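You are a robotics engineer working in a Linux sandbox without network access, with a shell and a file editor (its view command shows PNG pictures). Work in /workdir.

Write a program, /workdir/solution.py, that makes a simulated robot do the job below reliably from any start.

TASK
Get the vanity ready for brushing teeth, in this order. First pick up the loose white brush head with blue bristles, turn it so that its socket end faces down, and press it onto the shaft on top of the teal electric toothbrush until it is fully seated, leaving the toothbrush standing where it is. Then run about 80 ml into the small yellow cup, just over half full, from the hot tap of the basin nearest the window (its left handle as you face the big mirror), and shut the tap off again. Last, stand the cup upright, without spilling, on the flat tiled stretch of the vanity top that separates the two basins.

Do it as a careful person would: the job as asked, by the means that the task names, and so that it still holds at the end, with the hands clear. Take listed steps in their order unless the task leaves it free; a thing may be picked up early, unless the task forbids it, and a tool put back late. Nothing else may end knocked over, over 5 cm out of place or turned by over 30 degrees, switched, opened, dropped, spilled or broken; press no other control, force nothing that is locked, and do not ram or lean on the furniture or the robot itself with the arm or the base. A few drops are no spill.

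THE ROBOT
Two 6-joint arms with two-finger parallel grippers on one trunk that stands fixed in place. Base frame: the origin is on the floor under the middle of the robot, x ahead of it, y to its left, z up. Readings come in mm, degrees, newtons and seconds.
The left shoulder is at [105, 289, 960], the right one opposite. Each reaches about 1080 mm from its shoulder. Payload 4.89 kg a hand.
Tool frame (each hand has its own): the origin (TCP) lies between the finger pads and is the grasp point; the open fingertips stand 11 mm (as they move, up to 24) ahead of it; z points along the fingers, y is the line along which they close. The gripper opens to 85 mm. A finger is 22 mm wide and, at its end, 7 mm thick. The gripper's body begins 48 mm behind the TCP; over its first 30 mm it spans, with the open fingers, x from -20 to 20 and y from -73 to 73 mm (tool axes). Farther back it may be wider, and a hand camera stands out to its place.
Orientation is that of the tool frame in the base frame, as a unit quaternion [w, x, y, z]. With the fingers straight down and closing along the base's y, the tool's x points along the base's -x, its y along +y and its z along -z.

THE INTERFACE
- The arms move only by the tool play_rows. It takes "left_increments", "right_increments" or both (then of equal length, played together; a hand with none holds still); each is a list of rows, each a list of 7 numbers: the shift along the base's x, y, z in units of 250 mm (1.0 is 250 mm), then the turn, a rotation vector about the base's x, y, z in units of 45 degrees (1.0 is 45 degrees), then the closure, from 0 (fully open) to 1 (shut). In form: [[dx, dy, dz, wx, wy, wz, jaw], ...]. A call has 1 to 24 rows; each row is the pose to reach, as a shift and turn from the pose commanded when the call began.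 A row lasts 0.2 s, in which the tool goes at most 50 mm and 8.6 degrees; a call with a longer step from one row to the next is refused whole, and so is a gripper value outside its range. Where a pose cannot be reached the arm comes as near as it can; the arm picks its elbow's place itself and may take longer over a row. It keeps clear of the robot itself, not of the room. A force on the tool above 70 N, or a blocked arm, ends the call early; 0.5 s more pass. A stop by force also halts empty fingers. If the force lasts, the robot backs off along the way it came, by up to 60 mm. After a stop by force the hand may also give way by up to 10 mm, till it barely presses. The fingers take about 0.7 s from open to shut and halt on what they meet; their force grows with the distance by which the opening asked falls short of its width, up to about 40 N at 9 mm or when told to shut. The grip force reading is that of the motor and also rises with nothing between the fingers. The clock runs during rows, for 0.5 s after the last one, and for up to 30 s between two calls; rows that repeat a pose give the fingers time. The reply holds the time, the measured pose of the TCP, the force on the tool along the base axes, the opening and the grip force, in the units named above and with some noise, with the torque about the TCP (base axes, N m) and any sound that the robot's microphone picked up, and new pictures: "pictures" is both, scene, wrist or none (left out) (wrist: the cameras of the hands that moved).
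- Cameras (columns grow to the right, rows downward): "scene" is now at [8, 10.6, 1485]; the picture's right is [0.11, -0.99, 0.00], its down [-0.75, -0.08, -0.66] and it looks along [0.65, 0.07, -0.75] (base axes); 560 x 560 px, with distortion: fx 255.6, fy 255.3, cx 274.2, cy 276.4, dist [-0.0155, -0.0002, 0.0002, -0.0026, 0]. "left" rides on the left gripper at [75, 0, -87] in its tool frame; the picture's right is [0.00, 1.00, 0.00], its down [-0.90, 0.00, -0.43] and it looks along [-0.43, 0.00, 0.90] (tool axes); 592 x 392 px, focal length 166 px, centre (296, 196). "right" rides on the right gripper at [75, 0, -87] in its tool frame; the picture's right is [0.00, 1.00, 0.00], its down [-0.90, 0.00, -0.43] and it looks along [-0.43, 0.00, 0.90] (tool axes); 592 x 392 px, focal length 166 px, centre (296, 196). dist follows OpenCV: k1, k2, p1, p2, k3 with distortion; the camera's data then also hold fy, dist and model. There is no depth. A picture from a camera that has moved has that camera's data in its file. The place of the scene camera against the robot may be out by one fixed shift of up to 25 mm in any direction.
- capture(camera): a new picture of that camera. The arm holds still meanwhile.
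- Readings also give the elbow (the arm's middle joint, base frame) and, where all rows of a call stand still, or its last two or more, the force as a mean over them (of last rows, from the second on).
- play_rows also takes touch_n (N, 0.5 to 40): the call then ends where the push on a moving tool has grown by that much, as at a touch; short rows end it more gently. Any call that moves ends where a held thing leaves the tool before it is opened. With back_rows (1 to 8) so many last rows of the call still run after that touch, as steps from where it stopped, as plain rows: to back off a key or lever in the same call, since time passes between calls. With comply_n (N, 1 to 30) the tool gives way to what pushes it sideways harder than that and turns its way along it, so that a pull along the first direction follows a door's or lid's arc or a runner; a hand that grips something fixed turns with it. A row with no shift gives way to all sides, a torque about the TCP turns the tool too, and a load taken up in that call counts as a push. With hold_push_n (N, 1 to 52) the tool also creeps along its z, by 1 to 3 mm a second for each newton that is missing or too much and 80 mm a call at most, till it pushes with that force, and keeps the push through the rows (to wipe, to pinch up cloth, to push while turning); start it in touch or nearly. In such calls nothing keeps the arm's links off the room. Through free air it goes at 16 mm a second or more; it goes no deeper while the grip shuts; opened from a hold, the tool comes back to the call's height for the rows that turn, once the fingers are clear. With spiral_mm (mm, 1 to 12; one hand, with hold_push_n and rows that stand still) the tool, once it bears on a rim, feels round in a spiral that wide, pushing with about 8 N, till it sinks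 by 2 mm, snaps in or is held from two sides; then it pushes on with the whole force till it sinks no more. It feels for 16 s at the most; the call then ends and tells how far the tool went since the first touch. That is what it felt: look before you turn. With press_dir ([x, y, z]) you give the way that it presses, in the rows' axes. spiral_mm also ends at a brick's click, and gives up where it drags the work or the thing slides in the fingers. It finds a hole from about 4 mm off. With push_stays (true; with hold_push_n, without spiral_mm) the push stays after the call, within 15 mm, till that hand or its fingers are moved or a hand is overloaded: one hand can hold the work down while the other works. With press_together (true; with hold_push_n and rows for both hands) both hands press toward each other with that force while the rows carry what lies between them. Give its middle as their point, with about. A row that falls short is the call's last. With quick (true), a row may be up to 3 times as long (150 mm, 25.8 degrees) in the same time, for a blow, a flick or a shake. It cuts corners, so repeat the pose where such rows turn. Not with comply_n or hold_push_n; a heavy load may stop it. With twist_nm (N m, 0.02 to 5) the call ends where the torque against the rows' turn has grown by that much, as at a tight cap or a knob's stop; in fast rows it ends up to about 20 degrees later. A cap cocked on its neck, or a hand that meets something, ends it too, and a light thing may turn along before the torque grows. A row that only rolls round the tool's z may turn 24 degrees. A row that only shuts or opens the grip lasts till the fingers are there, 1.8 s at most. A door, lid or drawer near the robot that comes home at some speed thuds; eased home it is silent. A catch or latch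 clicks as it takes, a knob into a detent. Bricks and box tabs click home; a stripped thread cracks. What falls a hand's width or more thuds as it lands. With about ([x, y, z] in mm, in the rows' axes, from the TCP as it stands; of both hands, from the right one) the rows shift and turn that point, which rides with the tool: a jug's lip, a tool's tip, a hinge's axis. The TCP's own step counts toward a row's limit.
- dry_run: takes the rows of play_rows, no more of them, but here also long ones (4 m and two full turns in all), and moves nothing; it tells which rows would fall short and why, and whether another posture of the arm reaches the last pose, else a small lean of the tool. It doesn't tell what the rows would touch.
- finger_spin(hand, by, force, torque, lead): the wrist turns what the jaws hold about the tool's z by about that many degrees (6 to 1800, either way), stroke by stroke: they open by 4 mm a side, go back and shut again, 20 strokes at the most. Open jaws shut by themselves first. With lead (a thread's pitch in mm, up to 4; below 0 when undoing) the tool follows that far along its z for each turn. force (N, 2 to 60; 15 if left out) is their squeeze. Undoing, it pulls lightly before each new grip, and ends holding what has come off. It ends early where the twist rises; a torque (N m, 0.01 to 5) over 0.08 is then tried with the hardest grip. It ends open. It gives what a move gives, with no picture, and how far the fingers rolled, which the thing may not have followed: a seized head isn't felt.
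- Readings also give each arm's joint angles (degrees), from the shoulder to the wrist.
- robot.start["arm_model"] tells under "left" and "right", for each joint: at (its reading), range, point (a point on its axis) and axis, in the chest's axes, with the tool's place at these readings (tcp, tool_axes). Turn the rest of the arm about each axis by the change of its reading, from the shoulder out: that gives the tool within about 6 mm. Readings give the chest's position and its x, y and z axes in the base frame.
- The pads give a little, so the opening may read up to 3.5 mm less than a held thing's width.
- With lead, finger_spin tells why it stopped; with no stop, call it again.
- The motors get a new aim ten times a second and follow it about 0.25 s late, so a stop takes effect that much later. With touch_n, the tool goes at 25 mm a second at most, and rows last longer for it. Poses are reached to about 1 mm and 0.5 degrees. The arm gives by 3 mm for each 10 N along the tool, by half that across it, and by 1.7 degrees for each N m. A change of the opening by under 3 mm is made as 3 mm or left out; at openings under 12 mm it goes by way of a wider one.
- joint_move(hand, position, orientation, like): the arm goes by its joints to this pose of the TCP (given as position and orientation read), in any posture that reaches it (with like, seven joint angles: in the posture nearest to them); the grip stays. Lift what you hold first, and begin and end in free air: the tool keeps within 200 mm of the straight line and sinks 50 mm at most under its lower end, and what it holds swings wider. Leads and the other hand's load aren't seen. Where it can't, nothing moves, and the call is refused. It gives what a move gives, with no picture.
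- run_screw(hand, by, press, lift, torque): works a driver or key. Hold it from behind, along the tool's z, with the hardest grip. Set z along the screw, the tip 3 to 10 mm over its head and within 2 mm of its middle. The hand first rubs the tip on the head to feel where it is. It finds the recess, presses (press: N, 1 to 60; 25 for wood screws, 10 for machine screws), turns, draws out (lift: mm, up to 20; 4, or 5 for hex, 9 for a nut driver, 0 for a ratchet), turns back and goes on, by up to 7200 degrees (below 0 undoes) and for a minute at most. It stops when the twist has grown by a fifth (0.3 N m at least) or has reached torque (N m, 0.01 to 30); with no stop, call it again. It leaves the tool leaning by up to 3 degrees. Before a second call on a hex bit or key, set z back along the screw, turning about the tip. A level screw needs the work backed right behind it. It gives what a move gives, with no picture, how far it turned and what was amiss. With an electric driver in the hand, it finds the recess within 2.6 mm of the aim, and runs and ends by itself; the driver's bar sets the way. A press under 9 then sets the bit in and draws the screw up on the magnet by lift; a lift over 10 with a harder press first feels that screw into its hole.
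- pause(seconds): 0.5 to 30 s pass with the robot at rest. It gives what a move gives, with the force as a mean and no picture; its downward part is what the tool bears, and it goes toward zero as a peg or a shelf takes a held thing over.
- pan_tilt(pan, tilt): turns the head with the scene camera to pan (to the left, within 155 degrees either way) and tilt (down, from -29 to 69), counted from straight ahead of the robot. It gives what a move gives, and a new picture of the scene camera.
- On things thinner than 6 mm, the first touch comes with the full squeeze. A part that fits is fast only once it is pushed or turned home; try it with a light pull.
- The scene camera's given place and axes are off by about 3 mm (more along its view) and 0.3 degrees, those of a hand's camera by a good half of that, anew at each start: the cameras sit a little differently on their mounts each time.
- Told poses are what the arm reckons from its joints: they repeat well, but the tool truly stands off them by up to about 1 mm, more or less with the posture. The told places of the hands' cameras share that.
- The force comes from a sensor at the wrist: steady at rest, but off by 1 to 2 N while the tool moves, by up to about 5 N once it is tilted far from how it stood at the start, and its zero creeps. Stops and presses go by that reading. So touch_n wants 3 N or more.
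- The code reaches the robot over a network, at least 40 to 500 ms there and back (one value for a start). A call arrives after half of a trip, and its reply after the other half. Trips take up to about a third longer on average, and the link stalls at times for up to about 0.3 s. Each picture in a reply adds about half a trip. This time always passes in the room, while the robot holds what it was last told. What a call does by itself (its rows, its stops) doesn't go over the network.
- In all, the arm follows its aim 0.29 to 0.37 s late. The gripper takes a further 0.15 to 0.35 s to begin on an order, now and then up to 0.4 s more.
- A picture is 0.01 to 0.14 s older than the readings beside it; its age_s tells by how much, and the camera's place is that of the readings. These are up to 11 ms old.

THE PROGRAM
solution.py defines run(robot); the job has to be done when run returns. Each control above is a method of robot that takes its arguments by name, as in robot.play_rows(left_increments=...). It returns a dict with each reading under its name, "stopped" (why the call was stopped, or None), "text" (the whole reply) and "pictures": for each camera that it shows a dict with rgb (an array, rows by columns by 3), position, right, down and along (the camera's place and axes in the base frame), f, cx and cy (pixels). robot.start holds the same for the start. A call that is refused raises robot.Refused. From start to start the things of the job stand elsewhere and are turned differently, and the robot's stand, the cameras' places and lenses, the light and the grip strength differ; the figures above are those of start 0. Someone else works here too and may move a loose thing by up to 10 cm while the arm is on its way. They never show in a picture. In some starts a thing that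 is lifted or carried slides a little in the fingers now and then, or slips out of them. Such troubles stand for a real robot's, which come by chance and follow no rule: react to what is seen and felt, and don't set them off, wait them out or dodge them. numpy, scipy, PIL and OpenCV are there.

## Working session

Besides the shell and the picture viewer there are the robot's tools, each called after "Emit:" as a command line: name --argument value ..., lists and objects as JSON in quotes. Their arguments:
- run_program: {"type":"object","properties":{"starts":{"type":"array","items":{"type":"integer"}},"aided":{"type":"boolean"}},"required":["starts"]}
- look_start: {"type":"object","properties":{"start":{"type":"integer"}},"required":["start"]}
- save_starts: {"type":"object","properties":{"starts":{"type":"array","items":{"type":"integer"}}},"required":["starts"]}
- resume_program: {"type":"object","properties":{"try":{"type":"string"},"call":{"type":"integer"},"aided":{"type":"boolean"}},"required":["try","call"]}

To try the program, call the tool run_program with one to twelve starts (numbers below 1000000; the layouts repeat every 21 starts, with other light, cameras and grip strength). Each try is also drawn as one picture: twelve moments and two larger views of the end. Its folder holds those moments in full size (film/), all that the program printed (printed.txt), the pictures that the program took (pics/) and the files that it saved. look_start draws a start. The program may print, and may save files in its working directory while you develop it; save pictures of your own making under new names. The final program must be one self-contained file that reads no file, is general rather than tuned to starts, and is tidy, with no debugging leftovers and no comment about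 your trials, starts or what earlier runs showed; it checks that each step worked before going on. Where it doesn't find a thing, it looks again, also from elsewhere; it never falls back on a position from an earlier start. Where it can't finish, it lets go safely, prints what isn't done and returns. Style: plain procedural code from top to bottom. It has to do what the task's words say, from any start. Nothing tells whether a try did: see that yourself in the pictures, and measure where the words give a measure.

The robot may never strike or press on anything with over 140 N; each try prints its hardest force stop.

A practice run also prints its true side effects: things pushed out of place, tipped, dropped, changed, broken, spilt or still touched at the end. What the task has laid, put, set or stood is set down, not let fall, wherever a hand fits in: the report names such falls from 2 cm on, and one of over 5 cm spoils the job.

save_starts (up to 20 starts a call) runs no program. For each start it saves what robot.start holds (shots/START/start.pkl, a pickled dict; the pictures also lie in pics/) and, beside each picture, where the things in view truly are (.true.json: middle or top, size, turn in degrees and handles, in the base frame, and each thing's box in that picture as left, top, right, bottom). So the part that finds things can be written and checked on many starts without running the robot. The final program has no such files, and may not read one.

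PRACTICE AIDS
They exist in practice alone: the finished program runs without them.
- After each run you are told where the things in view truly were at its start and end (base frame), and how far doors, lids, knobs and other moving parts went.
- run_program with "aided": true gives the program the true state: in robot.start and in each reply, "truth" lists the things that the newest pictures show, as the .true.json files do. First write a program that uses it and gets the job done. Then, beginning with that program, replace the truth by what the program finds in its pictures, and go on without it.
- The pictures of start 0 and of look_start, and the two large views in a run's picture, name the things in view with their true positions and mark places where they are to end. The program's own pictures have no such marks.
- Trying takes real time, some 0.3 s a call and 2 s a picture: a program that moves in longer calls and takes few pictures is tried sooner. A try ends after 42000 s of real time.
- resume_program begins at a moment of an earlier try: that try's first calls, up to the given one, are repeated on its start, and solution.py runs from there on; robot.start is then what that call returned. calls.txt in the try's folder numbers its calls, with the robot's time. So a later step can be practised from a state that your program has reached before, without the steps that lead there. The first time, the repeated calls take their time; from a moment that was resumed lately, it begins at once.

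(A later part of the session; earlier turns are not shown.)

```bash
cd /workdir && cat src/c_vision.py
```

```text
# ---------------------------------------------------------------- pictures

def prepared(picture):
    """A picture with its colour cast taken out, its log brightness and its camera."""
    rgb = np.asarray(picture["rgb"], np.float32)
    grey = (rgb.min(2) > 0.7 * rgb.max(2)) & (rgb.min(2) > 40) & (rgb.max(2) < 250)
    if grey.sum() > 1000:
        cast = rgb[grey].mean(0)
        rgb = rgb * (cast.mean() / cast)
    return {"rgb": rgb, "light": np.log(rgb.mean(2) + 10), "f": picture["f"],
            "centre": np.array([picture["cx"], picture["cy"]], float),
            "position": np.array(picture["position"], float),
            "axes": np.array([picture["right"], picture["down"], picture["along"]], float)}


def project(view, points):
    local = (points - view["position"]) @ view["axes"].T
    return view["centre"] + view["f"] * local[..., :2] / np.maximum(local[..., 2:], 1.0)


def onto_level(view, pixel, z):
    ray = np.r_[(pixel - view["centre"]) / view["f"], 1.0] @ view["axes"]
    return view["position"] + ray * (z - view["position"][2]) / min(ray[2], -0.05)


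def sample(view, image, points):
    """The image's values where these points of the room appear; NaN outside the picture."""
    pixels = project(view, points).astype(np.float32).reshape(-1, points.shape[-2], 2)
    values = cv2.remap(np.asarray(image, np.float32), pixels, None, cv2.INTER_LINEAR,
                       borderMode=cv2.BORDER_CONSTANT, borderValue=(np.nan,) * 3)
    return values.reshape(points.shape[:-1] + image.shape[2:])


def contrast(view, bright, dark):
    """How far each point of one set is brighter than its partner, from -1 to 1."""
    step = sample(view, view["light"], bright) - sample(view, view["light"], dark)
    return np.nan_to_num(np.tanh(step / 0.2))


def colour_mask(view, name):
    rgb = cv2.GaussianBlur(view["rgb"], (0, 0), 0.6)
    hue, saturation, value = cv2.split(cv2.cvtColor(rgb, cv2.COLOR_RGB2HSV))
    low, high, least = {"orange": (10, 36, 0.3), "yellow": (37, 64, 0.42),
                        "teal": (140, 203, 0.28), "blue": (210, 250, 0.28)}[name]
    mask = ((hue > low) & (hue < high) & (saturation > least) & (saturation * value > 7)).astype(np.uint8)
    if name == "yellow":
        mask = cv2.morphologyEx(mask, cv2.MORPH_CLOSE, np.ones((7, 7)))
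    return mask > 0


def blobs(mask, least_area):
    """The convex outline of each patch in the mask, largest first."""
    count, labels, stats, _ = cv2.connectedComponentsWithStats(mask.astype(np.uint8))
    corners = np.array([[-0.4, 0], [0.4, 0], [0, -0.4], [0, 0.4]])
    outlines = []
    for label in 1 + np.argsort(-stats[1:, cv2.CC_STAT_AREA])[:12]:
        if stats[label, cv2.CC_STAT_AREA] >= least_area:
            pixels = np.argwhere(labels == label)[:, None, ::-1] + corners
            outlines.append(cv2.convexHull(pixels.reshape(-1, 2).astype(np.float32))[:, 0])
    return outlines


def middle_of(outline):
    moments = cv2.moments(outline)
    return np.array([moments["m10"], moments["m01"]]) / moments["m00"]


def overlap(view, outline, points):
    """Intersection over union of an outline in the picture and the silhouette of some points."""
    silhouette = cv2.convexHull(project(view, points).astype(np.float32))
    shared = cv2.intersectConvexConvex(outline, silhouette)[0]
    return shared / (cv2.contourArea(outline) + cv2.contourArea(silhouette) - shared)


def solid(outline):
    return np.vstack([circle(radius, height) for height, radius in outline])


# ---------------------------------------------------------------- finding the vanity

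def basin_edges(gap):
    """Points just inside and just outside the basin's outline and the top's front edge."""
    ring = circle(1.0, 0.0, 90)
    front = np.array([[FRONT_X, y, 0.0] for y in np.linspace(-450, 330, 30)])
    return [np.vstack([ring * [BASIN_RADII[0] + side, BASIN_RADII[1] + side, 0], front - [side, 0, 0]])
            + (TOP + 2) * UP for side in (-gap, gap)]


def lever_edges(pivot, angle, gap):
    """Points just outside and just inside a lever's plate, which reaches along +y at no angle."""
    sides = []
    for side in (gap, -gap):
        rim = [[x * (18 + side), y, 0] for x in (-1, 1) for y in np.linspace(18, 62, 10)]
        rim += [[18 + side, y, 0] for y in np.linspace(-12, 12, 6)]
        rim += [[x, 65 + side, 0] for x in np.linspace(-14, 14, 8)]
        sides.append(np.array(rim) @ turn(UP, angle).T + [*pivot, LEVER_Z])
    return sides


def faucet_edges(gap):
    """Points just outside and just inside the spout and the shut levers."""
    xs, zs = np.array(SPOUT_PROFILE).T
    hot, cold = lever_edges(HOT_PIVOT, 0, gap), lever_edges(COLD_PIVOT, 0, gap)
    sides = []
    for k, side in enumerate((gap, -gap)):
        spout = [[x, SPOUT_Y + y * (22 + side), np.interp(x, xs, zs)]
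                 for y in (-1, 1) for x in np.linspace(90, 185, 12)]
        sides.append(np.vstack([spout, hot[k], cold[k] * [1, -1, 1] + [0, 2 * COLD_PIVOT[1], 0]]))
    return sides


def edge_score(view, edges, frame):
    return contrast(view, *(from_vanity(side, frame) for side in edges)).mean()


def see_vanity(view):
    """The vanity's frame (x, y, yaw) from the basin's outline, or None."""
    under = onto_level(view, view["centre"], TOP)
    grid = np.mgrid[-240:241:6, -360:361:6, 0:1].reshape(3, -1).T + under * [1, 1, 0]
    tries = []
    for yaw in range(-12, 13, 3):
        bright, dark = (grid[:, None] + side @ turn(UP, yaw).T for side in basin_edges(5.0))
        place = grid[contrast(view, bright, dark).mean(1).argmax()]
        tries.append(climb(lambda frame: edge_score(view, basin_edges(3.5), frame),
                           np.r_[place[:2], yaw], (3, 3, 1)))
    frame, score = max(tries, key=lambda found: found[1])
    log('vanity', frame.round(1), round(score, 2), sorted(round(s, 2) for f, s in tries if np.abs(f - frame)[:2].max() > 15)[-1:])  # DEBUG
    return frame if score > 0.3 else None


def see_faucet(view):
    """The vanity's frame, set right by the spout and the levers, or None."""
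    edges, yaw = faucet_edges(2.0), world["vanity"][2]
    places = world["vanity"][:2] + np.mgrid[-12:13:3, -12:13:3].reshape(2, -1).T

    def score(place):
        return edge_score(view, edges, (*place, yaw))

    place, best = climb(score, max(places, key=score), (2, 2))
    log('faucet', place.round(1), round(best, 2))  # DEBUG
    return np.r_[place, yaw] if best > 0.3 else None


def see_lever(view):
    """How far the hot lever stands open, or None."""
    angles = np.arange(-6.0, 60.0, 0.5)
    scores = [edge_score(view, lever_edges(HOT_PIVOT, angle, 1.5), world["vanity"]) for angle in angles]
    log('lever', angles[np.argmax(scores)], round(max(scores), 2))  # DEBUG
    return angles[np.argmax(scores)] if max(scores) > 0.25 else None


def see_clutter(views):
    """Columns (x, y, radius, top) that enclose the cloth and the bottle on the stretch."""
    grid = np.mgrid[FRONT_X + 30:MIRROR_X - 20:16, STRETCH_Y[0]:STRETCH_Y[1]:16, TOP:TOP + 220:15]
    points = from_vanity(grid.reshape(3, -1, grid.shape[-1]).transpose(1, 2, 0))
    seen, free = np.zeros((2,) + points.shape[:2], bool)
    for view in views:
        orange = colour_mask(view, "orange").astype(np.uint8)
        for blob in blobs(colour_mask(view, "yellow"), 40):
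            cv2.fillConvexPoly(orange, blob.round().astype(np.int32), 0)
        orange = cv2.dilate(cv2.erode(orange, np.ones((5, 5))), np.ones((7, 7))) > 0
        bare = ~orange & ~colour_mask(view, "teal") & ~colour_mask(view, "yellow") & (view["rgb"].max(2) > 60)
        seen |= sample(view, orange, points) > 0.5
        free |= sample(view, bare, points) > 0.5
    layers = np.cumprod(~free, axis=1).sum(1) * seen[:, 0]
    return np.c_[points[:, 0, :2], np.full(len(points), 12.0), TOP + 15.0 * layers][layers > 0]


# ---------------------------------------------------------------- finding the things

def on_vanity(place):
    x, y, _ = to_vanity(place)
    return FRONT_X < x < MIRROR_X and STRETCH_Y[0] < y < WALL_Y


def see_standing(view, colour, outline):
    """Where the foot of a round thing stands upright on the top, or None."""
    points = solid(outline)
    for blob in blobs(colour_mask(view, colour), 40)[:4]:
        start = onto_level(view, middle_of(blob), TOP + outline[-1][0] * 0.55)
        place, score = climb(lambda xy: overlap(view, blob, points + [*xy, TOP]), start[:2], (5, 5))
        if score > .5: log('  ', colour, place.round(1), round(score, 2))  # DEBUG
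        if score > 0.8 and on_vanity([*place, TOP]):
            return np.r_[place, TOP]
    return None


def see_brush(view):
    return see_standing(view, "teal", BRUSH_OUTLINE)


def see_standing_cup(view):
    foot = see_standing(view, "yellow", CUP_OUTLINE)
    return None if foot is None else pose_at(foot + CUP_HEIGHT * UP)


def cup_points(cup):
    return cup[:3] + (CUP_HEIGHT * UP - solid(CUP_OUTLINE)) @ tool_axes(cup).T


def cup_outline(view, cup):
    """The yellow outline where the cup should appear, or None."""
    shares = [(overlap(view, blob, cup_points(cup)), blob) for blob in blobs(colour_mask(view, "yellow"), 40)]
    share, outline = max(shares, key=lambda found: found[0], default=(0.0, None))
    return outline if share > 0.05 else None


def fit_cup(sights, middle):
    """The cup's pose, standing or fallen, that best fits some pairs of view and outline, and how well."""
    def pose(values):
        return backed_off(pose_at(values[:3], *wrapped(values[3:])), CUP_HEIGHT / 2)

    def score(values):
        points = cup_points(pose(values))
        return np.mean([overlap(view, outline, points) for view, outline in sights])

    fits = [climb(score, np.r_[middle, heading, pitch], (10, 10, 10, 30, 30))
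            for heading in (-135, -45, 45, 135) for pitch in (20, 85, 160)]
    values, fit = max(fits, key=lambda found: found[1])
    log('   cup fit', len(sights), pose(values), round(fit, 3), sorted(round(f, 3) for v, f in fits if tool_axes(pose(v))[:, 2] @ tool_axes(pose(values))[:, 2] < .8)[-1:])  # DEBUG
    return pose(values), fit


def see_cup(view):
    """The cup's rough pose, standing or fallen, or None."""
    for blob in blobs(colour_mask(view, "yellow"), 40)[:4]:
        middle = onto_level(view, middle_of(blob), TOP + 20)
        if on_vanity(middle):
            cup, fit = fit_cup([(view, blob)], middle)
            if fit > 0.85 and on_vanity(cup[:3]) and abs(cup[2] - TOP) < 170:
                return cup
    return None


def see_cup_again(view, cup):
    """The cup's pose set right by a level shift, or None if it doesn't look as it did."""
    outline, points = cup_outline(view, cup), cup_points(cup)
    if outline is None:
        return None
    shift, fit = climb(lambda xy: overlap(view, outline, points + [*xy, 0]), np.zeros(2), (5, 5))
    log('   cup again', shift, round(fit, 2))  # DEBUG
    return shifted(cup, [*shift, 0]) if fit > 0.85 else None


def see_head(view):
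    """The lying head as (x, y of its socket end, heading toward the bristles), or None."""
    sides = []
    for side in (-2.0, 2.0):
        rim = [[x, y * (HEAD_RADIUS + side), 0] for x in np.linspace(3, 55, 14) for y in (-1, 1)]
        sides.append(np.array(rim + [[-side, y, 0] for y in np.linspace(-4, 4, 6)]))

    def score(lie):
        edges = contrast(view, *(side @ turn(UP, lie[2]).T + [*lie[:2], TOP + HEAD_RADIUS] for side in sides))
        one, other, end = edges[0:28:2].mean(), edges[1:28:2].mean(), edges[28:].mean()
        return (one + other + min(one, other) + end) / 4

    best, best_score = None, 0.4
    for blob in blobs(colour_mask(view, "blue"), 3):
        bristles = onto_level(view, middle_of(blob), TOP + HEAD_RADIUS)
        scale = np.linalg.norm(bristles - view["position"]) / view["f"]
        if not on_vanity(bristles) or cv2.contourArea(blob) * scale ** 2 > 800:
            continue
        lies = [np.r_[(bristles - turn(UP, heading) @ [HEAD_LENGTH - 5, aside, 0])[:2], heading]
                for heading in range(-180, 180, 4) for aside in (-9, -6, -3, 0, 3, 6, 9)]
        lie, fit = climb(score, max(lies, key=score), (2, 2, 2))
        along, aside, _ = (bristles - [*lie[:2], 0]) @ turn(UP, lie[2])
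        tube = sample(view, view["light"], sides[0] @ turn(UP, lie[2]).T + [*lie[:2], TOP + HEAD_RADIUS])
        white = np.median(tube) - np.median(view["light"][:int(view["centre"][1])])
        log('head', lie.round(1), round(fit, 2), round(along), round(aside), round(white, 2))  # DEBUG
        if fit > best_score and white > -0.15 and abs(along - HEAD_LENGTH + 5) < 8 and abs(aside) < 14:
            best, best_score = lie, fit
    return best


# ---------------------------------------------------------------- measuring

def edge_shifts(view, points, outward, slack, sign, teal=True):
    """For each point, how far outward a teal or black thing ends (sign 1) or begins (-1); NaN if nowhere."""
    steps = np.arange(-slack - 4, slack + 4, 0.1)
    strip = sample(view, cv2.GaussianBlur(view["rgb"], (0, 0), 0.6),
                   points[:, None] + steps[:, None] * outward[..., None, :])
    red, green, blue = cv2.split(cv2.GaussianBlur(np.nan_to_num(strip), (21, 1), 3))
    slope = sign * np.gradient(red, steps, axis=1)
    colour = (green + blue) / 2 - red if teal else -red
    change = sign * (np.roll(colour, 25, axis=1) - np.roll(colour, -25, axis=1))
    strength = slope.clip(0) * change.clip(0) * (np.abs(steps) < slack)
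    near = np.abs(steps - steps[strength.argmax(1), None]) < 2.5
    weight = (slope - (slope * near).max(1, keepdims=True) / 2).clip(0) * near + 1e-9
    peaks = strength.max(1)
    return np.where(peaks > max(50, 0.2 * np.percentile(peaks, 80)), weight @ steps / weight.sum(1), np.nan)


def side_shifts(view, axis, radii, across, slack, sign, teal=True):
    """How far the two edges of a round thing lie along across from where its axis would put them."""
    sides = np.repeat([-1, 1], len(axis))
    outward = np.outer(sides, across)
    points = np.tile(axis, (2, 1)) + np.tile(radii, 2)[:, None] * outward
    return (sides * edge_shifts(view, points, outward, slack, sign, teal)).reshape(2, -1)


def agreed(values, spread):
    """The mean of the largest group of like values, or None if that is under a third of them."""
    alike = np.abs(values[:, None] - values) < spread
    group = alike[alike.sum(1).argmax()]
    return values[group].mean() if group.mean() > 1 / 3 else None


def sight_line(view, place):
    """Level unit vectors from the camera toward a place and across that."""
    along = direction(heading_of(place - view["position"]))
    return along, np.cross(along, UP)


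def fingers_aside(view, hand):
    """How far along the tool's y the middle between the open fingers seems to lie, or None."""
    position, axes = measured(hand)
    axis = position + np.linspace([-11, 0, -20], [-11, 0, 6], 27) @ axes.T
    shifts = side_shifts(view, axis, np.full(len(axis), FULL_OPENING / 2), axes[:, 1], 6, -1, teal=False)
    return agreed(np.mean(shifts, axis=0), 0.5)


def brush_aside(view, foot, heights):
    """How far across the line of sight the toothbrush's axis lies from where it was thought, or None."""
    radii = np.interp(heights, *np.transpose(BRUSH_OUTLINE))
    shifts = side_shifts(view, foot + np.outer(heights, UP), radii, sight_line(view, foot)[1], 22, 1)
    log('   brush edges', np.nanmedian(shifts, axis=1), np.nanstd(np.mean(shifts, axis=0)).round(2), np.isnan(np.mean(shifts, axis=0)).sum())  # DEBUG
    return agreed(np.mean(shifts, axis=0), 0.5)


def head_before_brush(view, socket):
    """The held head against the teal body: (shift across the view, lean, shift up or None), or None."""
    along, across = sight_line(view, socket)
    heights = np.arange(3.0, 21.0)
    shifts = side_shifts(view, socket + np.outer(heights, UP), np.full(len(heights), HEAD_RADIUS), across, 14, -1)
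    lines = np.mgrid[-0.5:0.51:0.02, -14:14.1:0.25].reshape(2, -1).T
    misses = np.nan_to_num(shifts - (lines[:, :1] * heights + lines[:, 1:])[:, None], nan=99.0)
    on_line = np.abs(misses[np.exp(-misses ** 2 / 1.3).sum((1, 2)).argmax()]) < 1.2
    log('   head edges', on_line.sum(1), [np.median(s[g]).round(2) for s, g in zip(shifts, on_line) if g.any()])  # DEBUG
    if on_line.sum(1).max() < 0.7 * len(heights):
        return None
    sides, rows = np.nonzero(on_line & (on_line.sum(1, keepdims=True) > 5))
    slope, *asides = np.linalg.lstsq(np.c_[heights[rows], sides[:, None] == np.unique(sides)],
                                     shifts[sides, rows], rcond=None)[0]
    aside = np.mean(asides)
    rim = socket - HEAD_RADIUS * along + np.outer(aside + np.linspace(-2.5, 2.5, 7), across)
    end = agreed(edge_shifts(view, rim, -UP, 14, -1), 1.5)
    return aside, np.degrees(np.arctan(slope)), None if end is None else -end


def water_in_cup(view):
    """The millilitres in the held cup, or None while the water is too low to be seen."""
    outlines = blobs(colour_mask(view, "yellow"), 1500)
    if not outlines:
        raise Trouble("the cup is not in the hand")
    points = solid(CUP_OUTLINE)
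    foot, fit = climb(lambda place: overlap(view, outlines[0], points + place),
                      measured("left")[0] - CUP_HEIGHT * UP, (3, 3, 3))
    if fit < 0.85:
        raise Trouble("the cup does not hang upright in the hand")
    along, across = sight_line(view, foot)
    heights, radii = np.transpose(CUP_OUTLINE)
    levels = np.arange(20.0, CUP_HEIGHT - 2, 0.25)
    inner = np.interp(levels, heights, radii) - CUP_WALL
    far_side = np.array([np.cos(a) * along + np.sin(a) * across for a in np.radians(np.linspace(-24, 24, 17))])
    wall = foot + inner[:, None, None] * far_side + levels[:, None, None] * UP
    rise = (foot[2] + CUP_HEIGHT - wall[..., 2:]) / (view["position"][2] - wall[..., 2:])
    at_rim = wall + rise * (view["position"] - wall) - foot
    shown = np.linalg.norm(at_rim[..., :2], axis=2) < radii[-1] - CUP_WALL - 3
    saturation = sample(view, cv2.cvtColor(view["rgb"] + 4, cv2.COLOR_RGB2HSV)[..., 1], wall)
    rows = shown.sum(1) >= 5
    wet = np.array([np.median(row[mask]) for row, mask in zip(saturation[rows], shown[rows])])
    log('   cup in hand', (foot + CUP_HEIGHT * UP - measured("left")[0]), round(fit, 2), levels[rows][0], (100 * wet[::8]).astype(int))  # DEBUG
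    split = np.cumsum(np.r_[0, 0.58 - wet]).argmax()
    if split < 4:
        return None
    level = levels[rows][0] + 0.25 * split
    low, high = np.interp([CUP_BOTTOM, level], heights, radii) - CUP_WALL
    log('   level', level)  # DEBUG
    return np.pi / 3000 * (level - CUP_BOTTOM) * (low * low + low * high + high * high)
```

```bash
cd /workdir && sed -n 1,360p src/d_steps.py
```

```text
# ---------------------------------------------------------------- looking about

def look(hand="left"):
    """Takes a picture with a hand's camera, and notes where it shows the toothbrush and the cup."""
    view = prepared(state["robot"].capture(camera=hand)["pictures"][hand])
    view["position"] -= state[hand]["camera_aside"] * measured(hand)[1][:, 1]
    if "vanity" in world:
        found = {"brush": see_brush(view), "cup": see_standing_cup(view)}
        view["found"] = {name: place for name, place in found.items() if place is not None}
        world.update(view["found"])
    return view


def survey_vanity():
    """Finds the vanity and what stands on it, and centres the left camera by its fingers."""
    move("right", at_height(pose_of("right"), RIGHT_REST[2]))
    move("right", pose_at(RIGHT_REST))
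    for place in FIRST_LOOKS:
        move("left", pose_at(place), opening=FULL_OPENING)
        views = [look()]
        frame = see_vanity(views[0])
        if frame is not None:
            break
    else:
        raise Trouble("the basin was not found")
    world["vanity"] = frame
    asides = [fingers_aside(views[0], "left")]
    for place, heading, pitch in STRETCH_LOOKS[:2]:
        move("left", vanity_pose(place, heading, pitch))
        views.append(look())
        asides.append(fingers_aside(views[-1], "left"))
    log('fingers', asides)  # DEBUG
    state["left"]["camera_aside"] = np.median([aside for aside in asides if aside is not None] or [0.0])
    world["clutter"] = see_clutter(views)


def search(name, see):
    """Looks for a thing from one place after another, beginning near where it was last."""
    looks = [vanity_pose(*spot) for spot in STRETCH_LOOKS]
    if name in world:
        looks.sort(key=lambda pose: np.linalg.norm(pose[:2] - world[name][:2]))
    for pose in looks:
        if clearance("left", [pose], FULL_OPENING) > 5:
            travel("left", pose, FULL_OPENING)
            found = see(look())
            if found is not None:
                world[name] = found
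                return found
    raise Trouble("the %s was not found" % name)


# ---------------------------------------------------------------- holding

def take_hold(name, opening, least, most, balls):
    set_fingers(opening)
    log('   grip', name, width(), state['reply']['left_finger_force'])  # DEBUG
    if not least < width() < most:
        raise Trouble("the fingers did not close on the " + name)
    state.update(load_name=name, load=balls, load_width=width())


def holds(name):
    if state["load_name"] and abs(width() - state["load_width"]) > 5:
        world[state["load_name"]] = at_height(pose_of("left"), TOP)
        state.update(load_name=None, load=None)
    return state["load_name"] == name


def lift(height):
    name = state["load_name"]
    move("left", shifted(pose_of("left"), height * UP), step=5)
    if not holds(name):
        raise Trouble("the %s did not come along" % name)


def let_go(opening):
    state.update(load_name=None, load=None)
    set_fingers(opening)


def put_down(grasp, opening):
    """Carries the load to where the hand would have this pose, lowers it onto the top, lets go and draws back."""
    travel("left", shifted(grasp, 15 * UP))
    if not move("left", shifted(grasp, -18 * UP), step=2.5, touch=4):
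        raise Trouble("the %s did not meet the top" % state["load_name"])
    log('   set down', pose_of('left')[2] - grasp[2])  # DEBUG
    let_go(opening)
    move("left", backed_off(pose_of("left"), 30), step=8)
    move("left", backed_off(grasp, 90), step=25)


def free_places(near):
    """Places on the flat top where a thing may be put for a while, nearest first."""
    places = from_vanity([[*place, TOP] for place in PARKING_PLACES + GOAL_PLACES])
    return sorted(places, key=lambda place: np.linalg.norm((place - near[:3])[:2]))


def all_headings(near):
    return sorted(range(-150, 151, 30), key=lambda heading: abs(heading - near))


def draw_clear():
    """Backs the left hand away from whatever it was at, keeping a load that it still has."""
    if not holds("cup") and (not holds("head") or state["seated"]):
        let_go(min(FULL_OPENING, width() + 30))
        move("left", backed_off(pose_of("left"), 40), step=10)
    move("left", shifted(pose_of("left"), 30 * UP), step=10, touch=10)


def persist(step, tries=8):
    """Does a step, and after trouble draws the left hand clear and does it again."""
    for _ in range(tries):
        try:
            return step()
        except Trouble as trouble:
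            print("Trouble:", trouble)
        with contextlib.suppress(Trouble):
            draw_clear()
    raise Trouble("the trouble lasts")


# ---------------------------------------------------------------- taking the cup

def cup_grasp(cup, slant=CUP_SLANT):
    """The hand's pose on the cup: at its rim, or lower on it the more the fingers come from its bottom."""
    return backed_off(cup, -np.interp(abs(slant), (50, 130), (0, 50))) + [0, 0, 0, 0, slant, 0]


def cup_balls(slant):
    cup = pose_at(np.zeros(3))
    grasp = cup_grasp(cup, slant)
    return np.c_[(np.outer([16, 46], -UP) - grasp[:3]) @ tool_axes(grasp), [34, 27]]


def room_at_cup(cup, slant=CUP_SLANT):
    """The gap round the open hand at a cup with this pose, and on its way to and from it."""
    grasp = cup_grasp(cup, slant)
    return min(clearance("left", [backed_off(grasp, back) for back in (90, 45, 0)], FULL_OPENING, None, "cup"),
               clearance("left", [shifted(grasp, z * UP) for z in (10, 30)], 66.0, cup_balls(slant), "cup"))


def upright_poses(rim):
    """The poses that an upright cup may be given, one for each heading that the hand may come from."""
    headings = (-20, -35, -5, -50, 10, -65, -80, 25, -95, 40, -110, 55, 70)
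    return [pose_at(rim, heading + world["vanity"][2]) for heading in headings]


def locate_cup():
    """The cup's pose, standing or fallen, from pictures taken on three sides of it."""
    cup, sights = search("cup", see_cup), []
    middle = backed_off(cup, -CUP_HEIGHT / 2)[:3]
    for offset in ((-110, -130, 0), (-190, 0, -30), (-110, 130, 0), (-110, 0, 60), (-200, -130, 0), (-200, 130, 0)):
        pose = pose_placing(CAMERA_MOUNT, np.r_[middle[:2], TOP + 270] + offset, 0, 20)
        if len(sights) < 3 and clearance("left", [pose], FULL_OPENING) > 10:
            travel("left", pose, FULL_OPENING)
            view = look()
            outline = cup_outline(view, cup)
            if outline is not None and fit_cup([(view, outline)], middle)[1] > 0.88:
                sights.append((view, outline))
    if len(sights) > 1:
        cup, fit = fit_cup(sights, middle)
        if fit > 0.85:
            world["cup"] = cup
            return cup
    raise Trouble("the cup is not seen well enough")


def take_cup(cup, slant=CUP_SLANT):
    """Closes in on the cup, looking twice on the way, grips it and lifts it a little."""
    travel("left", backed_off(cup_grasp(cup, slant), 90), FULL_OPENING)
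    for back in (90, 35):
        move("left", backed_off(cup_grasp(cup, slant), back), step=20)
        before, cup = cup, see_cup_again(look(), cup)
        if cup is None or np.linalg.norm(cup - before) > 20:
            raise Trouble("the cup is no longer where it was")
    move("left", backed_off(cup_grasp(cup, slant), 30))
    if move("left", cup_grasp(cup, slant), step=4, touch=5):
        raise Trouble("a finger met the cup")
    take_hold("cup", 50.0 if slant == CUP_SLANT else 36.0, 44, 69, cup_balls(slant))
    state["slant"] = slant
    lift(15)


def pick_cup():
    cup = roomiest(upright_poses(world["cup"][:3]), room_at_cup)
    if cup is None:
        raise Trouble("there is no room for the hand at the cup")
    take_cup(cup)


def put_cup(options):
    """Sets the held cup down in the first of these poses that has room."""
    def gap_of(cup):
        return min(room_at_cup(cup, slant) for slant in (state["slant"], np.copysign(35, state["slant"])))

    cup = roomiest(options, gap_of)
    if cup is None:
        raise Trouble("there is no room to set the cup down")
    put_down(cup_grasp(cup, state["slant"]), FULL_OPENING)
    world["cup"] = cup


def stand_cup(places):
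    """Stands the held cup on one of these places of the vanity's frame, and makes sure that it stands."""
    put_cup([cup for place in places for cup in upright_poses(from_vanity([*place, TOP + CUP_HEIGHT]))])
    cup = world["cup"]
    seen = see_cup_again(look(), cup)
    if seen is None or np.linalg.norm(seen - cup) > 20:
        raise Trouble("the cup is not seen standing where it was set down")


def rest_cup():
    """Stands the cup down near the hand, or where its hold doesn't allow that, lays it ready for a better one."""
    slant, hand = state["slant"], pose_of("left")
    rests = ((0.0, CUP_HEIGHT), (-np.copysign(CUP_LYING, slant), CUP_OUTLINE[-1][1]))
    put_cup([pose_at(place + height * UP, heading, pitch) for pitch, height in rests if abs(slant + pitch) < 88
             for place in free_places(hand) for heading in all_headings(hand[3])])


def ready_cup():
    """Finds the cup, and moves it till it stands on the flat top with room for the hand."""
    for _ in range(5):
        cup = locate_cup()
        x, y, _ = to_vanity(cup[:3])
        aspects = [cup, pose_at(cup[:3], wrapped(cup[3] + 180), -cup[4])]
        if abs(cup[4]) < 17:
            aspects = upright_poses(cup[:3])
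            if np.hypot(x / BASIN_RADII[0], y / BASIN_RADII[1]) > 1 and max(map(room_at_cup, aspects)) > 3:
                world["cup"] = pose_at([*cup[:2], TOP + CUP_HEIGHT])
                return
        elif abs(cup[4]) > 163:
            aspects = [pose_at(cup[:3], heading, -180) for heading in all_headings(0)]
        options = [(aspect, pitch - aspect[4]) for aspect in aspects for pitch in range(-60, 61, 15)]
        options = sorted((option for option in options if abs(option[1]) < 140), key=lambda option: abs(abs(option[1]) - 40))
        hold = roomiest(options, lambda option: room_at_cup(*option), 12.0)
        if hold is None:
            raise Trouble("there is no room for the hand at the cup")
        log('   cup hold', *hold)  # DEBUG
        take_cup(*hold)
        rest_cup()
    raise Trouble("the cup does not come to stand")


# ---------------------------------------------------------------- the brush head

def head_grasp(lie, hold):
    """The pose at which the shut fingertips would just meet the top, astride the lying head."""
    distance, flip, pitch = hold
    grip = np.r_[lie[:2], TOP + HEAD_RADIUS] + distance * direction(lie[2])
    lean = np.radians(abs(pitch))
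    depth = 24 - (HEAD_RADIUS - 11 * np.sin(lean)) / np.cos(lean)
    return pose_placing([0, 0, depth], grip, wrapped(lie[2] + flip), pitch)


def room_at_head(lie, hold, load=None):
    return clearance("left", [shifted(head_grasp(lie, hold), z * UP) for z in (100, 50, 0)], 36.0, load)


def clear_cup_from(lie):
    """Parks the cup if it is what keeps the hand from the head."""
    if "cup" not in world or np.linalg.norm(world["cup"][:2] - lie[:2]) > 180:
        raise Trouble("there is no room for the hand at the head")
    ready_cup()
    pick_cup()
    stand_cup([place for place in PARKING_PLACES + GOAL_PLACES
               if np.linalg.norm(from_vanity([*place, 0])[:2] - lie[:2]) > 200])


def take_head(lie, hold):
    """Closes in on the head, looking twice on the way, grips it and notes its socket in the tool frame."""
    travel("left", shifted(head_grasp(lie, hold), 100 * UP), 36.0)
    for height in (100, 35):
        move("left", shifted(head_grasp(lie, hold), height * UP), step=20)
        before, lie = lie, see_head(look())
        if lie is None or np.abs(wrapped(lie - before)).max() > 15:
            raise Trouble("the head is no longer where it was")
    grasp = head_grasp(lie, hold)
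    move("left", shifted(grasp, 22 * UP), step=10, opening=32.0)
    if not move("left", shifted(grasp, -5 * UP), step=2.5, touch=4) or pose_of("left")[2] > grasp[2] + 5:
        raise Trouble("the fingers did not meet the top beside the head")
    log('   touched', pose_of('left')[2] - grasp[2], measured('left')[0][2] - grasp[2])  # DEBUG
    move("left", shifted(pose_of("left"), 1.2 * UP))
    set_fingers(0.0)
    if width() > 16.5:   # a finger has caught the bristles
        set_fingers(32.0)
        move("left", shifted(pose_of("left"), -5 * direction(lie[2])))
    axes = measured("left")[1]
    socket = (np.r_[lie[:2], TOP + HEAD_RADIUS] - shifted(grasp, UP)[:3]) @ axes * [1, 0, 1]
    along = direction(lie[2]) @ axes
    take_hold("head", 0.0, 10.5, 16.5, np.array([[*(socket + t * along), 9] for t in range(7, 70, 14)]))
    state.update(socket=socket, hold=hold, upright=90.0 + hold[2])
    lift(20)


def rest_head():
    """Lays the held head down near the hand, where there is room to take it up for fitting."""
    hold, hand = state["hold"], pose_of("left")
    lies = [np.r_[place[:2] - HEAD_LENGTH / 2 * direction(heading)[:2], heading]
            for place in free_places(hand) for heading in (0, -45, 45, -90, 90)]
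    lie = roomiest(lies, lambda lie: min(room_at_head(lie, hold, state["load"]), room_at_head(lie, FITTING_HOLDS[0])))
    if lie is None:
        raise Trouble("there is no room to lay the head down")
    put_down(head_grasp(lie, hold), 36.0)
    world["head"] = lie


def pick_head():
    """Takes the head off the top with a hold that suits the fitting, making room for that if need be."""
    travel("right", pose_at(RIGHT_REST), FULL_OPENING)
    for _ in range(4):
        lie = search("head", see_head)
        hold = roomiest(FITTING_HOLDS + OTHER_HOLDS, lambda hold: room_at_head(lie, hold), 4.0)
        log('   head hold', lie, hold)  # DEBUG
        if hold is None:
            clear_cup_from(lie)
            continue
        take_head(lie, hold)
        if hold in FITTING_HOLDS:
            return
        rest_head()
    raise Trouble("the head can't be taken as it lies")


def holding_head(place, heading):
    return pose_placing(state["socket"], place, heading, state["upright"])


def socket_place():
    position, axes = measured("left")
    return position + axes @ state["socket"]


def watch_pose(foot, watch):
    return pose_placing(CAMERA_MOUNT, foot - 240 * direction(watch) + 275 * UP, watch, 50)


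def showing_place(foot, sight):
    """Where, for the watching camera, the socket stands out against the teal body below its white button."""
    return foot - 60 * sight + 102 * UP


def plan_fitting(foot):
    """The headings of the holding and the watching hand."""
    def gap_of(headings):
        watcher, shown = watch_pose(foot, headings[1]), showing_place(foot, direction(headings[1]))
        tip = np.r_[foot[:2], SHAFT_TIP]
        poses = [holding_head(place, headings[0]) for place in (shown + 60 * UP, shown, tip, tip - 20 * UP)]
        return min(clearance("left", poses + [backed_off(poses[-1], 60)], 14.0, None, "brush", watcher),
                   clearance("right", [watcher], 0.0, other_pose=poses[1]))

    yaw = world["vanity"][2]
    options = [(yaw + heading, yaw + heading + apart) for apart in (90, 105, 75)
               for heading in (-45, -55, -35, -65, -25, -75, -15, -5)]
    headings = roomiest(options, gap_of, 15.0)
    if headings is None:
        raise Trouble("there is no room for the hands at the toothbrush")
    return headings


def watch_brush():
```

```bash
cd /workdir && sed -n 361,700p src/d_steps.py; cat dev/dbg.sh
```

```text
    """Sets the right camera on the toothbrush. Gives the holding hand's heading and the line of sight."""
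    for _ in range(4):
        foot = world["brush"]
        heading, watch = plan_fitting(foot)
        if clearance("right", [watch_pose(foot, watch)], 0.0) < 10:
            travel("left", holding_head(showing_place(foot, direction(watch)) + 60 * UP, heading))
        travel("right", watch_pose(foot, watch), 0.0)
        view = look("right")
        if "brush" not in view["found"]:
            search_with_right_hand()
        elif np.linalg.norm(world["brush"] - foot) < 15:
            return heading, sight_line(view, world["brush"])[0]
    raise Trouble("the toothbrush does not stay in one place")


def sight_socket(foot, heading, sight):
    """Shows the held head to the right camera, sets the socket's place right and gives the toothbrush's."""
    ahead, guesses = direction(heading), [12, -24]
    travel("left", holding_head(showing_place(foot, sight) + 60 * UP, heading))
    view = look("right")
    aside = brush_aside(view, foot, np.arange(25.0, 100.0))
    if aside is None:
        raise Trouble("the toothbrush is no longer where it was")
    sight, across = sight_line(view, foot)
    foot = foot + aside * across
    for _ in range(9):
        move("left", holding_head(showing_place(foot, sight), heading), step=15)
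        seen = head_before_brush(look("right"), socket_place())
        log('   sight', round(aside, 2), seen)  # DEBUG
        if seen is None and not guesses:
            break
        shift, lean, rise = seen or (guesses.pop(0), 0.0, None)
        state["socket"] += (ahead * shift / (ahead @ across) + (rise or 0.0) * UP) @ measured("left")[1]
        if rise is None or abs(rise) > 4:
            continue
        if abs(lean) > 2.5:
            state["upright"] += lean / (ahead @ across)
        elif abs((socket_place() - foot) @ across) < 1.2:
            return foot
    raise Trouble("the head does not show before the toothbrush")


def sight_shaft(foot, heading, sight):
    """Carries the head over the shaft, and sets the toothbrush's place right by the holding hand's camera."""
    move("left", shifted(pose_of("left"), (SHAFT_TIP + 8 - socket_place()[2]) * UP), step=15)
    move("left", holding_head([*foot[:2], SHAFT_TIP + 8], heading), step=15)
    view = look()
    aside = brush_aside(view, foot, np.arange(110.0, 146.0))
    log('   holder', aside, foot, state['socket'], state['upright'])  # DEBUG
    if aside is None:
        raise Trouble("the toothbrush is no longer where it was")
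    return foot + sight * aside / (sight @ sight_line(view, foot)[1])


def borne():
    return state["reply"]["left_force"][2]


def press_down(force, most_travel):
    """Goes down in small steps till the force is reached or the head has snapped home; tells whether so."""
    for _ in range(int(most_travel / 2.5)):
        seated = state["seated"]
        move("left", shifted(pose_of("left"), -2.5 * UP))
        log('   push', measured('left')[0][2], state['reply']['left_force'], [l for l in state['reply']['text'].split('\n') if 'heard' in l])  # DEBUG
        state["seated"] = seated or "snap" in state["reply"]["text"]
        if seated or borne() > force:
            return True
    return state["seated"]


def ease_off():
    move("left", at_height(pose_of("left"), measured("left")[0][2]), step=5)


def push_on(foot, heading):
    """Lowers the socket over the shaft, feeling round the aim while it meets the rim, and pushes it down."""
    ring = [direction(heading + angle) for angle in (0, 180, 90, -90, 45, -135, 135, -45)]
    for offset in [0 * UP] + [radius * way for radius in (1.3, 2.5) for way in ring]:
        move("left", shifted(pose_of("left"), (SHAFT_TIP + 8 - socket_place()[2]) * UP), step=5)
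        steer(state["socket"], foot + offset)
        free = borne()
        if not move("left", shifted(pose_of("left"), -20 * UP), step=1.5, touch=3.5):
            break
        met = socket_place()[2]
        log('   poke', offset, socket_place() - foot - (SHAFT_TIP - TOP) * UP, free, state['reply']['left_force'])  # DEBUG
        press_down(free + 13, 13)
        log('   sank', met - socket_place()[2])  # DEBUG
        if state["seated"] or socket_place()[2] < met - 3:
            if not state["seated"]:
                press_down(free + 34, 20)
            ease_off()
            return
    raise Trouble("the socket did not find the shaft")


def press_from_above(foot, heading):
    """Presses the head that sits on the shaft home with the side of the shut fingers."""
    side = np.array([11.0, 0.0, 6.0])
    home = pose_placing(side, [*foot[:2], SEATED_TOP], heading, 80)
    over = shifted(home, 25 * UP)
    travel("left", backed_off(over, 50), 0.0)
    move("left", over, step=15)
    steer(side, foot)
    free = borne()
    state["head_on"] = move("left", shifted(pose_of("left"), -32 * UP), step=2, touch=4)
    log('   top at', pose_of('left')[2] - home[2], measured('left')[0][2] - home[2])  # DEBUG
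    if state["head_on"]:
        press_down(free + 50, 40)
        ease_off()
        log('   proud', pose_of('left')[2] - home[2])  # DEBUG
    move("left", over, step=8)
    move("left", backed_off(over, 60), step=20)
    if not state["seated"]:
        raise Trouble("the head does not go home" if state["head_on"] else "the head is not on the shaft")


def fit_head():
    if holds("cup"):
        rest_cup()
    if holds("head") and state["hold"] not in FITTING_HOLDS:
        rest_head()
    if "brush" not in world:
        search("brush", see_brush)
    if not holds("head") and not state["head_on"]:
        pick_head()
    heading, sight = watch_brush()
    foot = world["brush"]
    if holds("head"):
        state["head_on"] = False
        foot = sight_shaft(sight_socket(foot, heading, sight), heading, sight)
        state["head_on"] = True
        push_on(foot, heading)
        let_go(45.0)
        move("left", backed_off(pose_of("left"), 60), step=15)
    if not state["seated"]:
        press_from_above(foot, heading)
    if "brush" not in look("right")["found"]:
        raise Trouble("the toothbrush is not seen standing")
    travel("right", pose_at(RIGHT_REST), FULL_OPENING)


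def search_with_right_hand():
    """Finds the toothbrush again while the left hand is full."""
    for y, heading in ((-560, 30), (-620, 0), (-480, 60)):
        pose = vanity_pose([-100, y, 1270], heading, 20)
        if clearance("right", [pose], FULL_OPENING) > 10:
            travel("right", pose, FULL_OPENING)
            if "brush" in look("right")["found"]:
                return
    raise Trouble("the toothbrush was not found")


# ---------------------------------------------------------------- the tap

def lever_grasp(angle):
    grip = np.r_[HOT_PIVOT, LEVER_Z + 5] + turn(UP, angle) @ [-2.0, 45.0, 0.0]
    return vanity_pose(grip, angle, 20, 90)


def read_lever():
    """How far the hot lever stands open. While it is untouched, the look sets the vanity's frame right."""
    for place in FAUCET_LOOKS:
        travel("left", vanity_pose(place, 0, 20), FULL_OPENING)
        view = look()
        if "lever_zero" not in world:
            frame = see_faucet(view)
            if frame is None:
                continue
            world["vanity"] = frame
        angle = see_lever(view)
        if angle is not None:
            state["lever"] = angle - world.setdefault("lever_zero", np.clip(angle, -3, 3))
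            return state["lever"]
    raise Trouble("the hot lever was not found")


def turn_lever(start, goal):
    """Turns the hot lever, allowing for how far it has lagged behind the hand. Gives its new angle."""
    def aloft(angle, back, up):
        return shifted(lever_grasp(angle), up * UP - back * direction(world["vanity"][2]))

    start, goal = start + state["lever_lag"], goal + state["lever_lag"]
    travel("left", aloft(start, 40, 120), 60.0)
    move("left", aloft(start, 15, 45))
    move("left", lever_grasp(start), step=12)
    set_fingers(34.0)
    log('   lever grip', start, goal, width(), state['reply']['left_force'])  # DEBUG
    if not 35 < width() < 46:
        raise Trouble("the fingers did not close on the hot lever")
    state.update(tap_open=True, lever=None)
    play("left", [lever_grasp(angle) for angle in np.linspace(start, goal, 2 + int(abs(goal - start) / 3))[1:]])
    log('   turned', state['reply']['left_force'], state['reply']['left_moment'])  # DEBUG
    set_fingers(60.0)
    move("left", aloft(goal, 15, 45), step=20)
    move("left", aloft(goal, 50, 130))
    angle = read_lever()
    state["lever_lag"] = np.clip(goal - angle, -8, 8)
    return angle


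def open_tap():
    angle = read_lever() if state["lever"] is None else state["lever"]
    for _ in range(4):
        if -2.5 < angle - state["trickle"] < 3.5:
            return
        angle = turn_lever(angle, state["trickle"])
    raise Trouble("the hot tap does not open as far as it should")


def shut_tap():
    angle = read_lever()
    for _ in range(3):
        angle = turn_lever(angle, -4.0)
        if angle < 2:
            state.update(tap_open=False, flow=None)
            return
    raise Trouble("the hot tap does not shut")


# ---------------------------------------------------------------- the water

def clock():
    return state["reply"]["time"]


def weigh_stream(amount):
    """Waits with the cup in the stream till it has gained about so many ml. Gives the flow in ml a second."""
    began, times, weights = clock() - 0.6, [], []
    while holds("cup"):
        wait(1.0)
        times.append(clock() - began)
        weights.append(-state["reply"]["left_mean force"][2] * 1000 / 9.81)
        flow = np.polyfit(times, weights, 1)[0] if len(times) > 3 else None
        log('   t', round(times[-1], 1), round(weights[-1], 1), flow)  # DEBUG
        if flow is not None and (flow * (times[-1] + 1) > amount or times[-1] > 12 and flow < 1.2):
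            return flow
    raise Trouble("the cup has slipped from the hand")


def catch_water():
    """Holds the cup in the stream, at last in short dips, till it is full enough. Gives what it holds."""
    under = vanity_pose([STREAM_X, SPOUT_Y, 940], 0, CUP_SLANT)
    beside = vanity_pose([STREAM_X - 50, SPOUT_Y, 940], 0, CUP_SLANT)
    travel("left", beside)
    if state["flow"] is None:
        state["flow"] = 8.0
        if water_in_cup(look()) is None:
            move("left", under, step=15)
            state["flow"] = weigh_stream(60)
            move("left", beside, step=15)
    for _ in range(16):
        wait(1.0)
        volume = water_in_cup(look())
        log('volume', volume, 'flow', state['flow'])  # DEBUG
        if state["flow"] < 1.2 or (volume or 0) > WANTED_ML - 3:
            break
        seconds = (14 if volume is None else min(0.9 * (WANTED_ML - volume), 20)) / state["flow"]
        stay = [under] * int(np.clip((seconds - 0.5) / 0.2, 0, 16))
        play("left", between(beside, under, 13) + stay + between(under, beside, 13))
    return volume or 0.0


def fill_cup():
    if not holds("cup"):
        open_tap()
        pick_cup()
    volume = catch_water()
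    state["filled"] = volume > WANTED_ML - 10
    stand_cup(PARKING_PLACES)
    if not state["filled"]:
        state.update(trickle=state["trickle"] + 4, flow=None)
        raise Trouble("too little water comes into the cup")


def serve_cup():
    """Fills the cup, shuts the tap and stands the cup on the stretch, going on from wherever things are."""
    if holds("cup") and state["slant"] != CUP_SLANT:
        rest_cup()
    if not holds("cup"):
        ready_cup()
    if not state["filled"]:
        fill_cup()
    if state["tap_open"]:
        if holds("cup"):
            stand_cup(PARKING_PLACES)
        shut_tap()
    if not holds("cup"):
        pick_cup()
    volume = water_in_cup(look()) or 0.0
    log('volume in hand', volume)  # DEBUG
    state["filled"] = volume > WANTED_ML - 14
    stand_cup(GOAL_PLACES if state["filled"] else PARKING_PLACES)
    if not state["filled"]:
        raise Trouble("the cup has lost its water")
    print("The cup holds about %.0f ml." % volume)


# ---------------------------------------------------------------- the job

def leave_off():
    """Sets down what the hand holds, shuts the tap and draws both hands clear."""
    if holds("cup"):
        rest_cup()
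    if holds("head"):
        rest_head()
    if state["tap_open"]:
        shut_tap()
    travel("right", pose_at(RIGHT_REST), FULL_OPENING)
    travel("left", vanity_pose(*STRETCH_LOOKS[0]), FULL_OPENING)


def run(robot):
    begin(robot)
    placed = False
    try:
        survey_vanity()
        persist(fit_head)
        persist(serve_cup, 12)
        placed = True
    except (Trouble, robot.Refused) as trouble:
        print("Stopped:", trouble)
    try:
        if "vanity" in world:
            persist(leave_off, 4)
    except (Trouble, robot.Refused) as trouble:
        print("The hands are not clear:", trouble)
    steps = {"fitting the brush head": state["seated"], "filling the cup": state["filled"],
             "shutting the tap": not state["tap_open"], "standing the cup between the basins": placed}
    undone = [step for step, done in steps.items() if not done]
    print("Not done: " + ", ".join(undone) + "." if undone else "Done.")
#!/bin/bash
# usage: dbg.sh run start [pattern]
grep -E "${3:-.}" /workdir/runs/$1_start$2/debug.txt | grep -v "steer\|room\|  teal\|  yellow" | sed 's/np.float64//g; s/stopped in row.*asked; the commanded pose[^[]*//' | sed -E 's/([0-9]\.[0-9]{2})[0-9]+/\1/g' | cut -c1-170
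```

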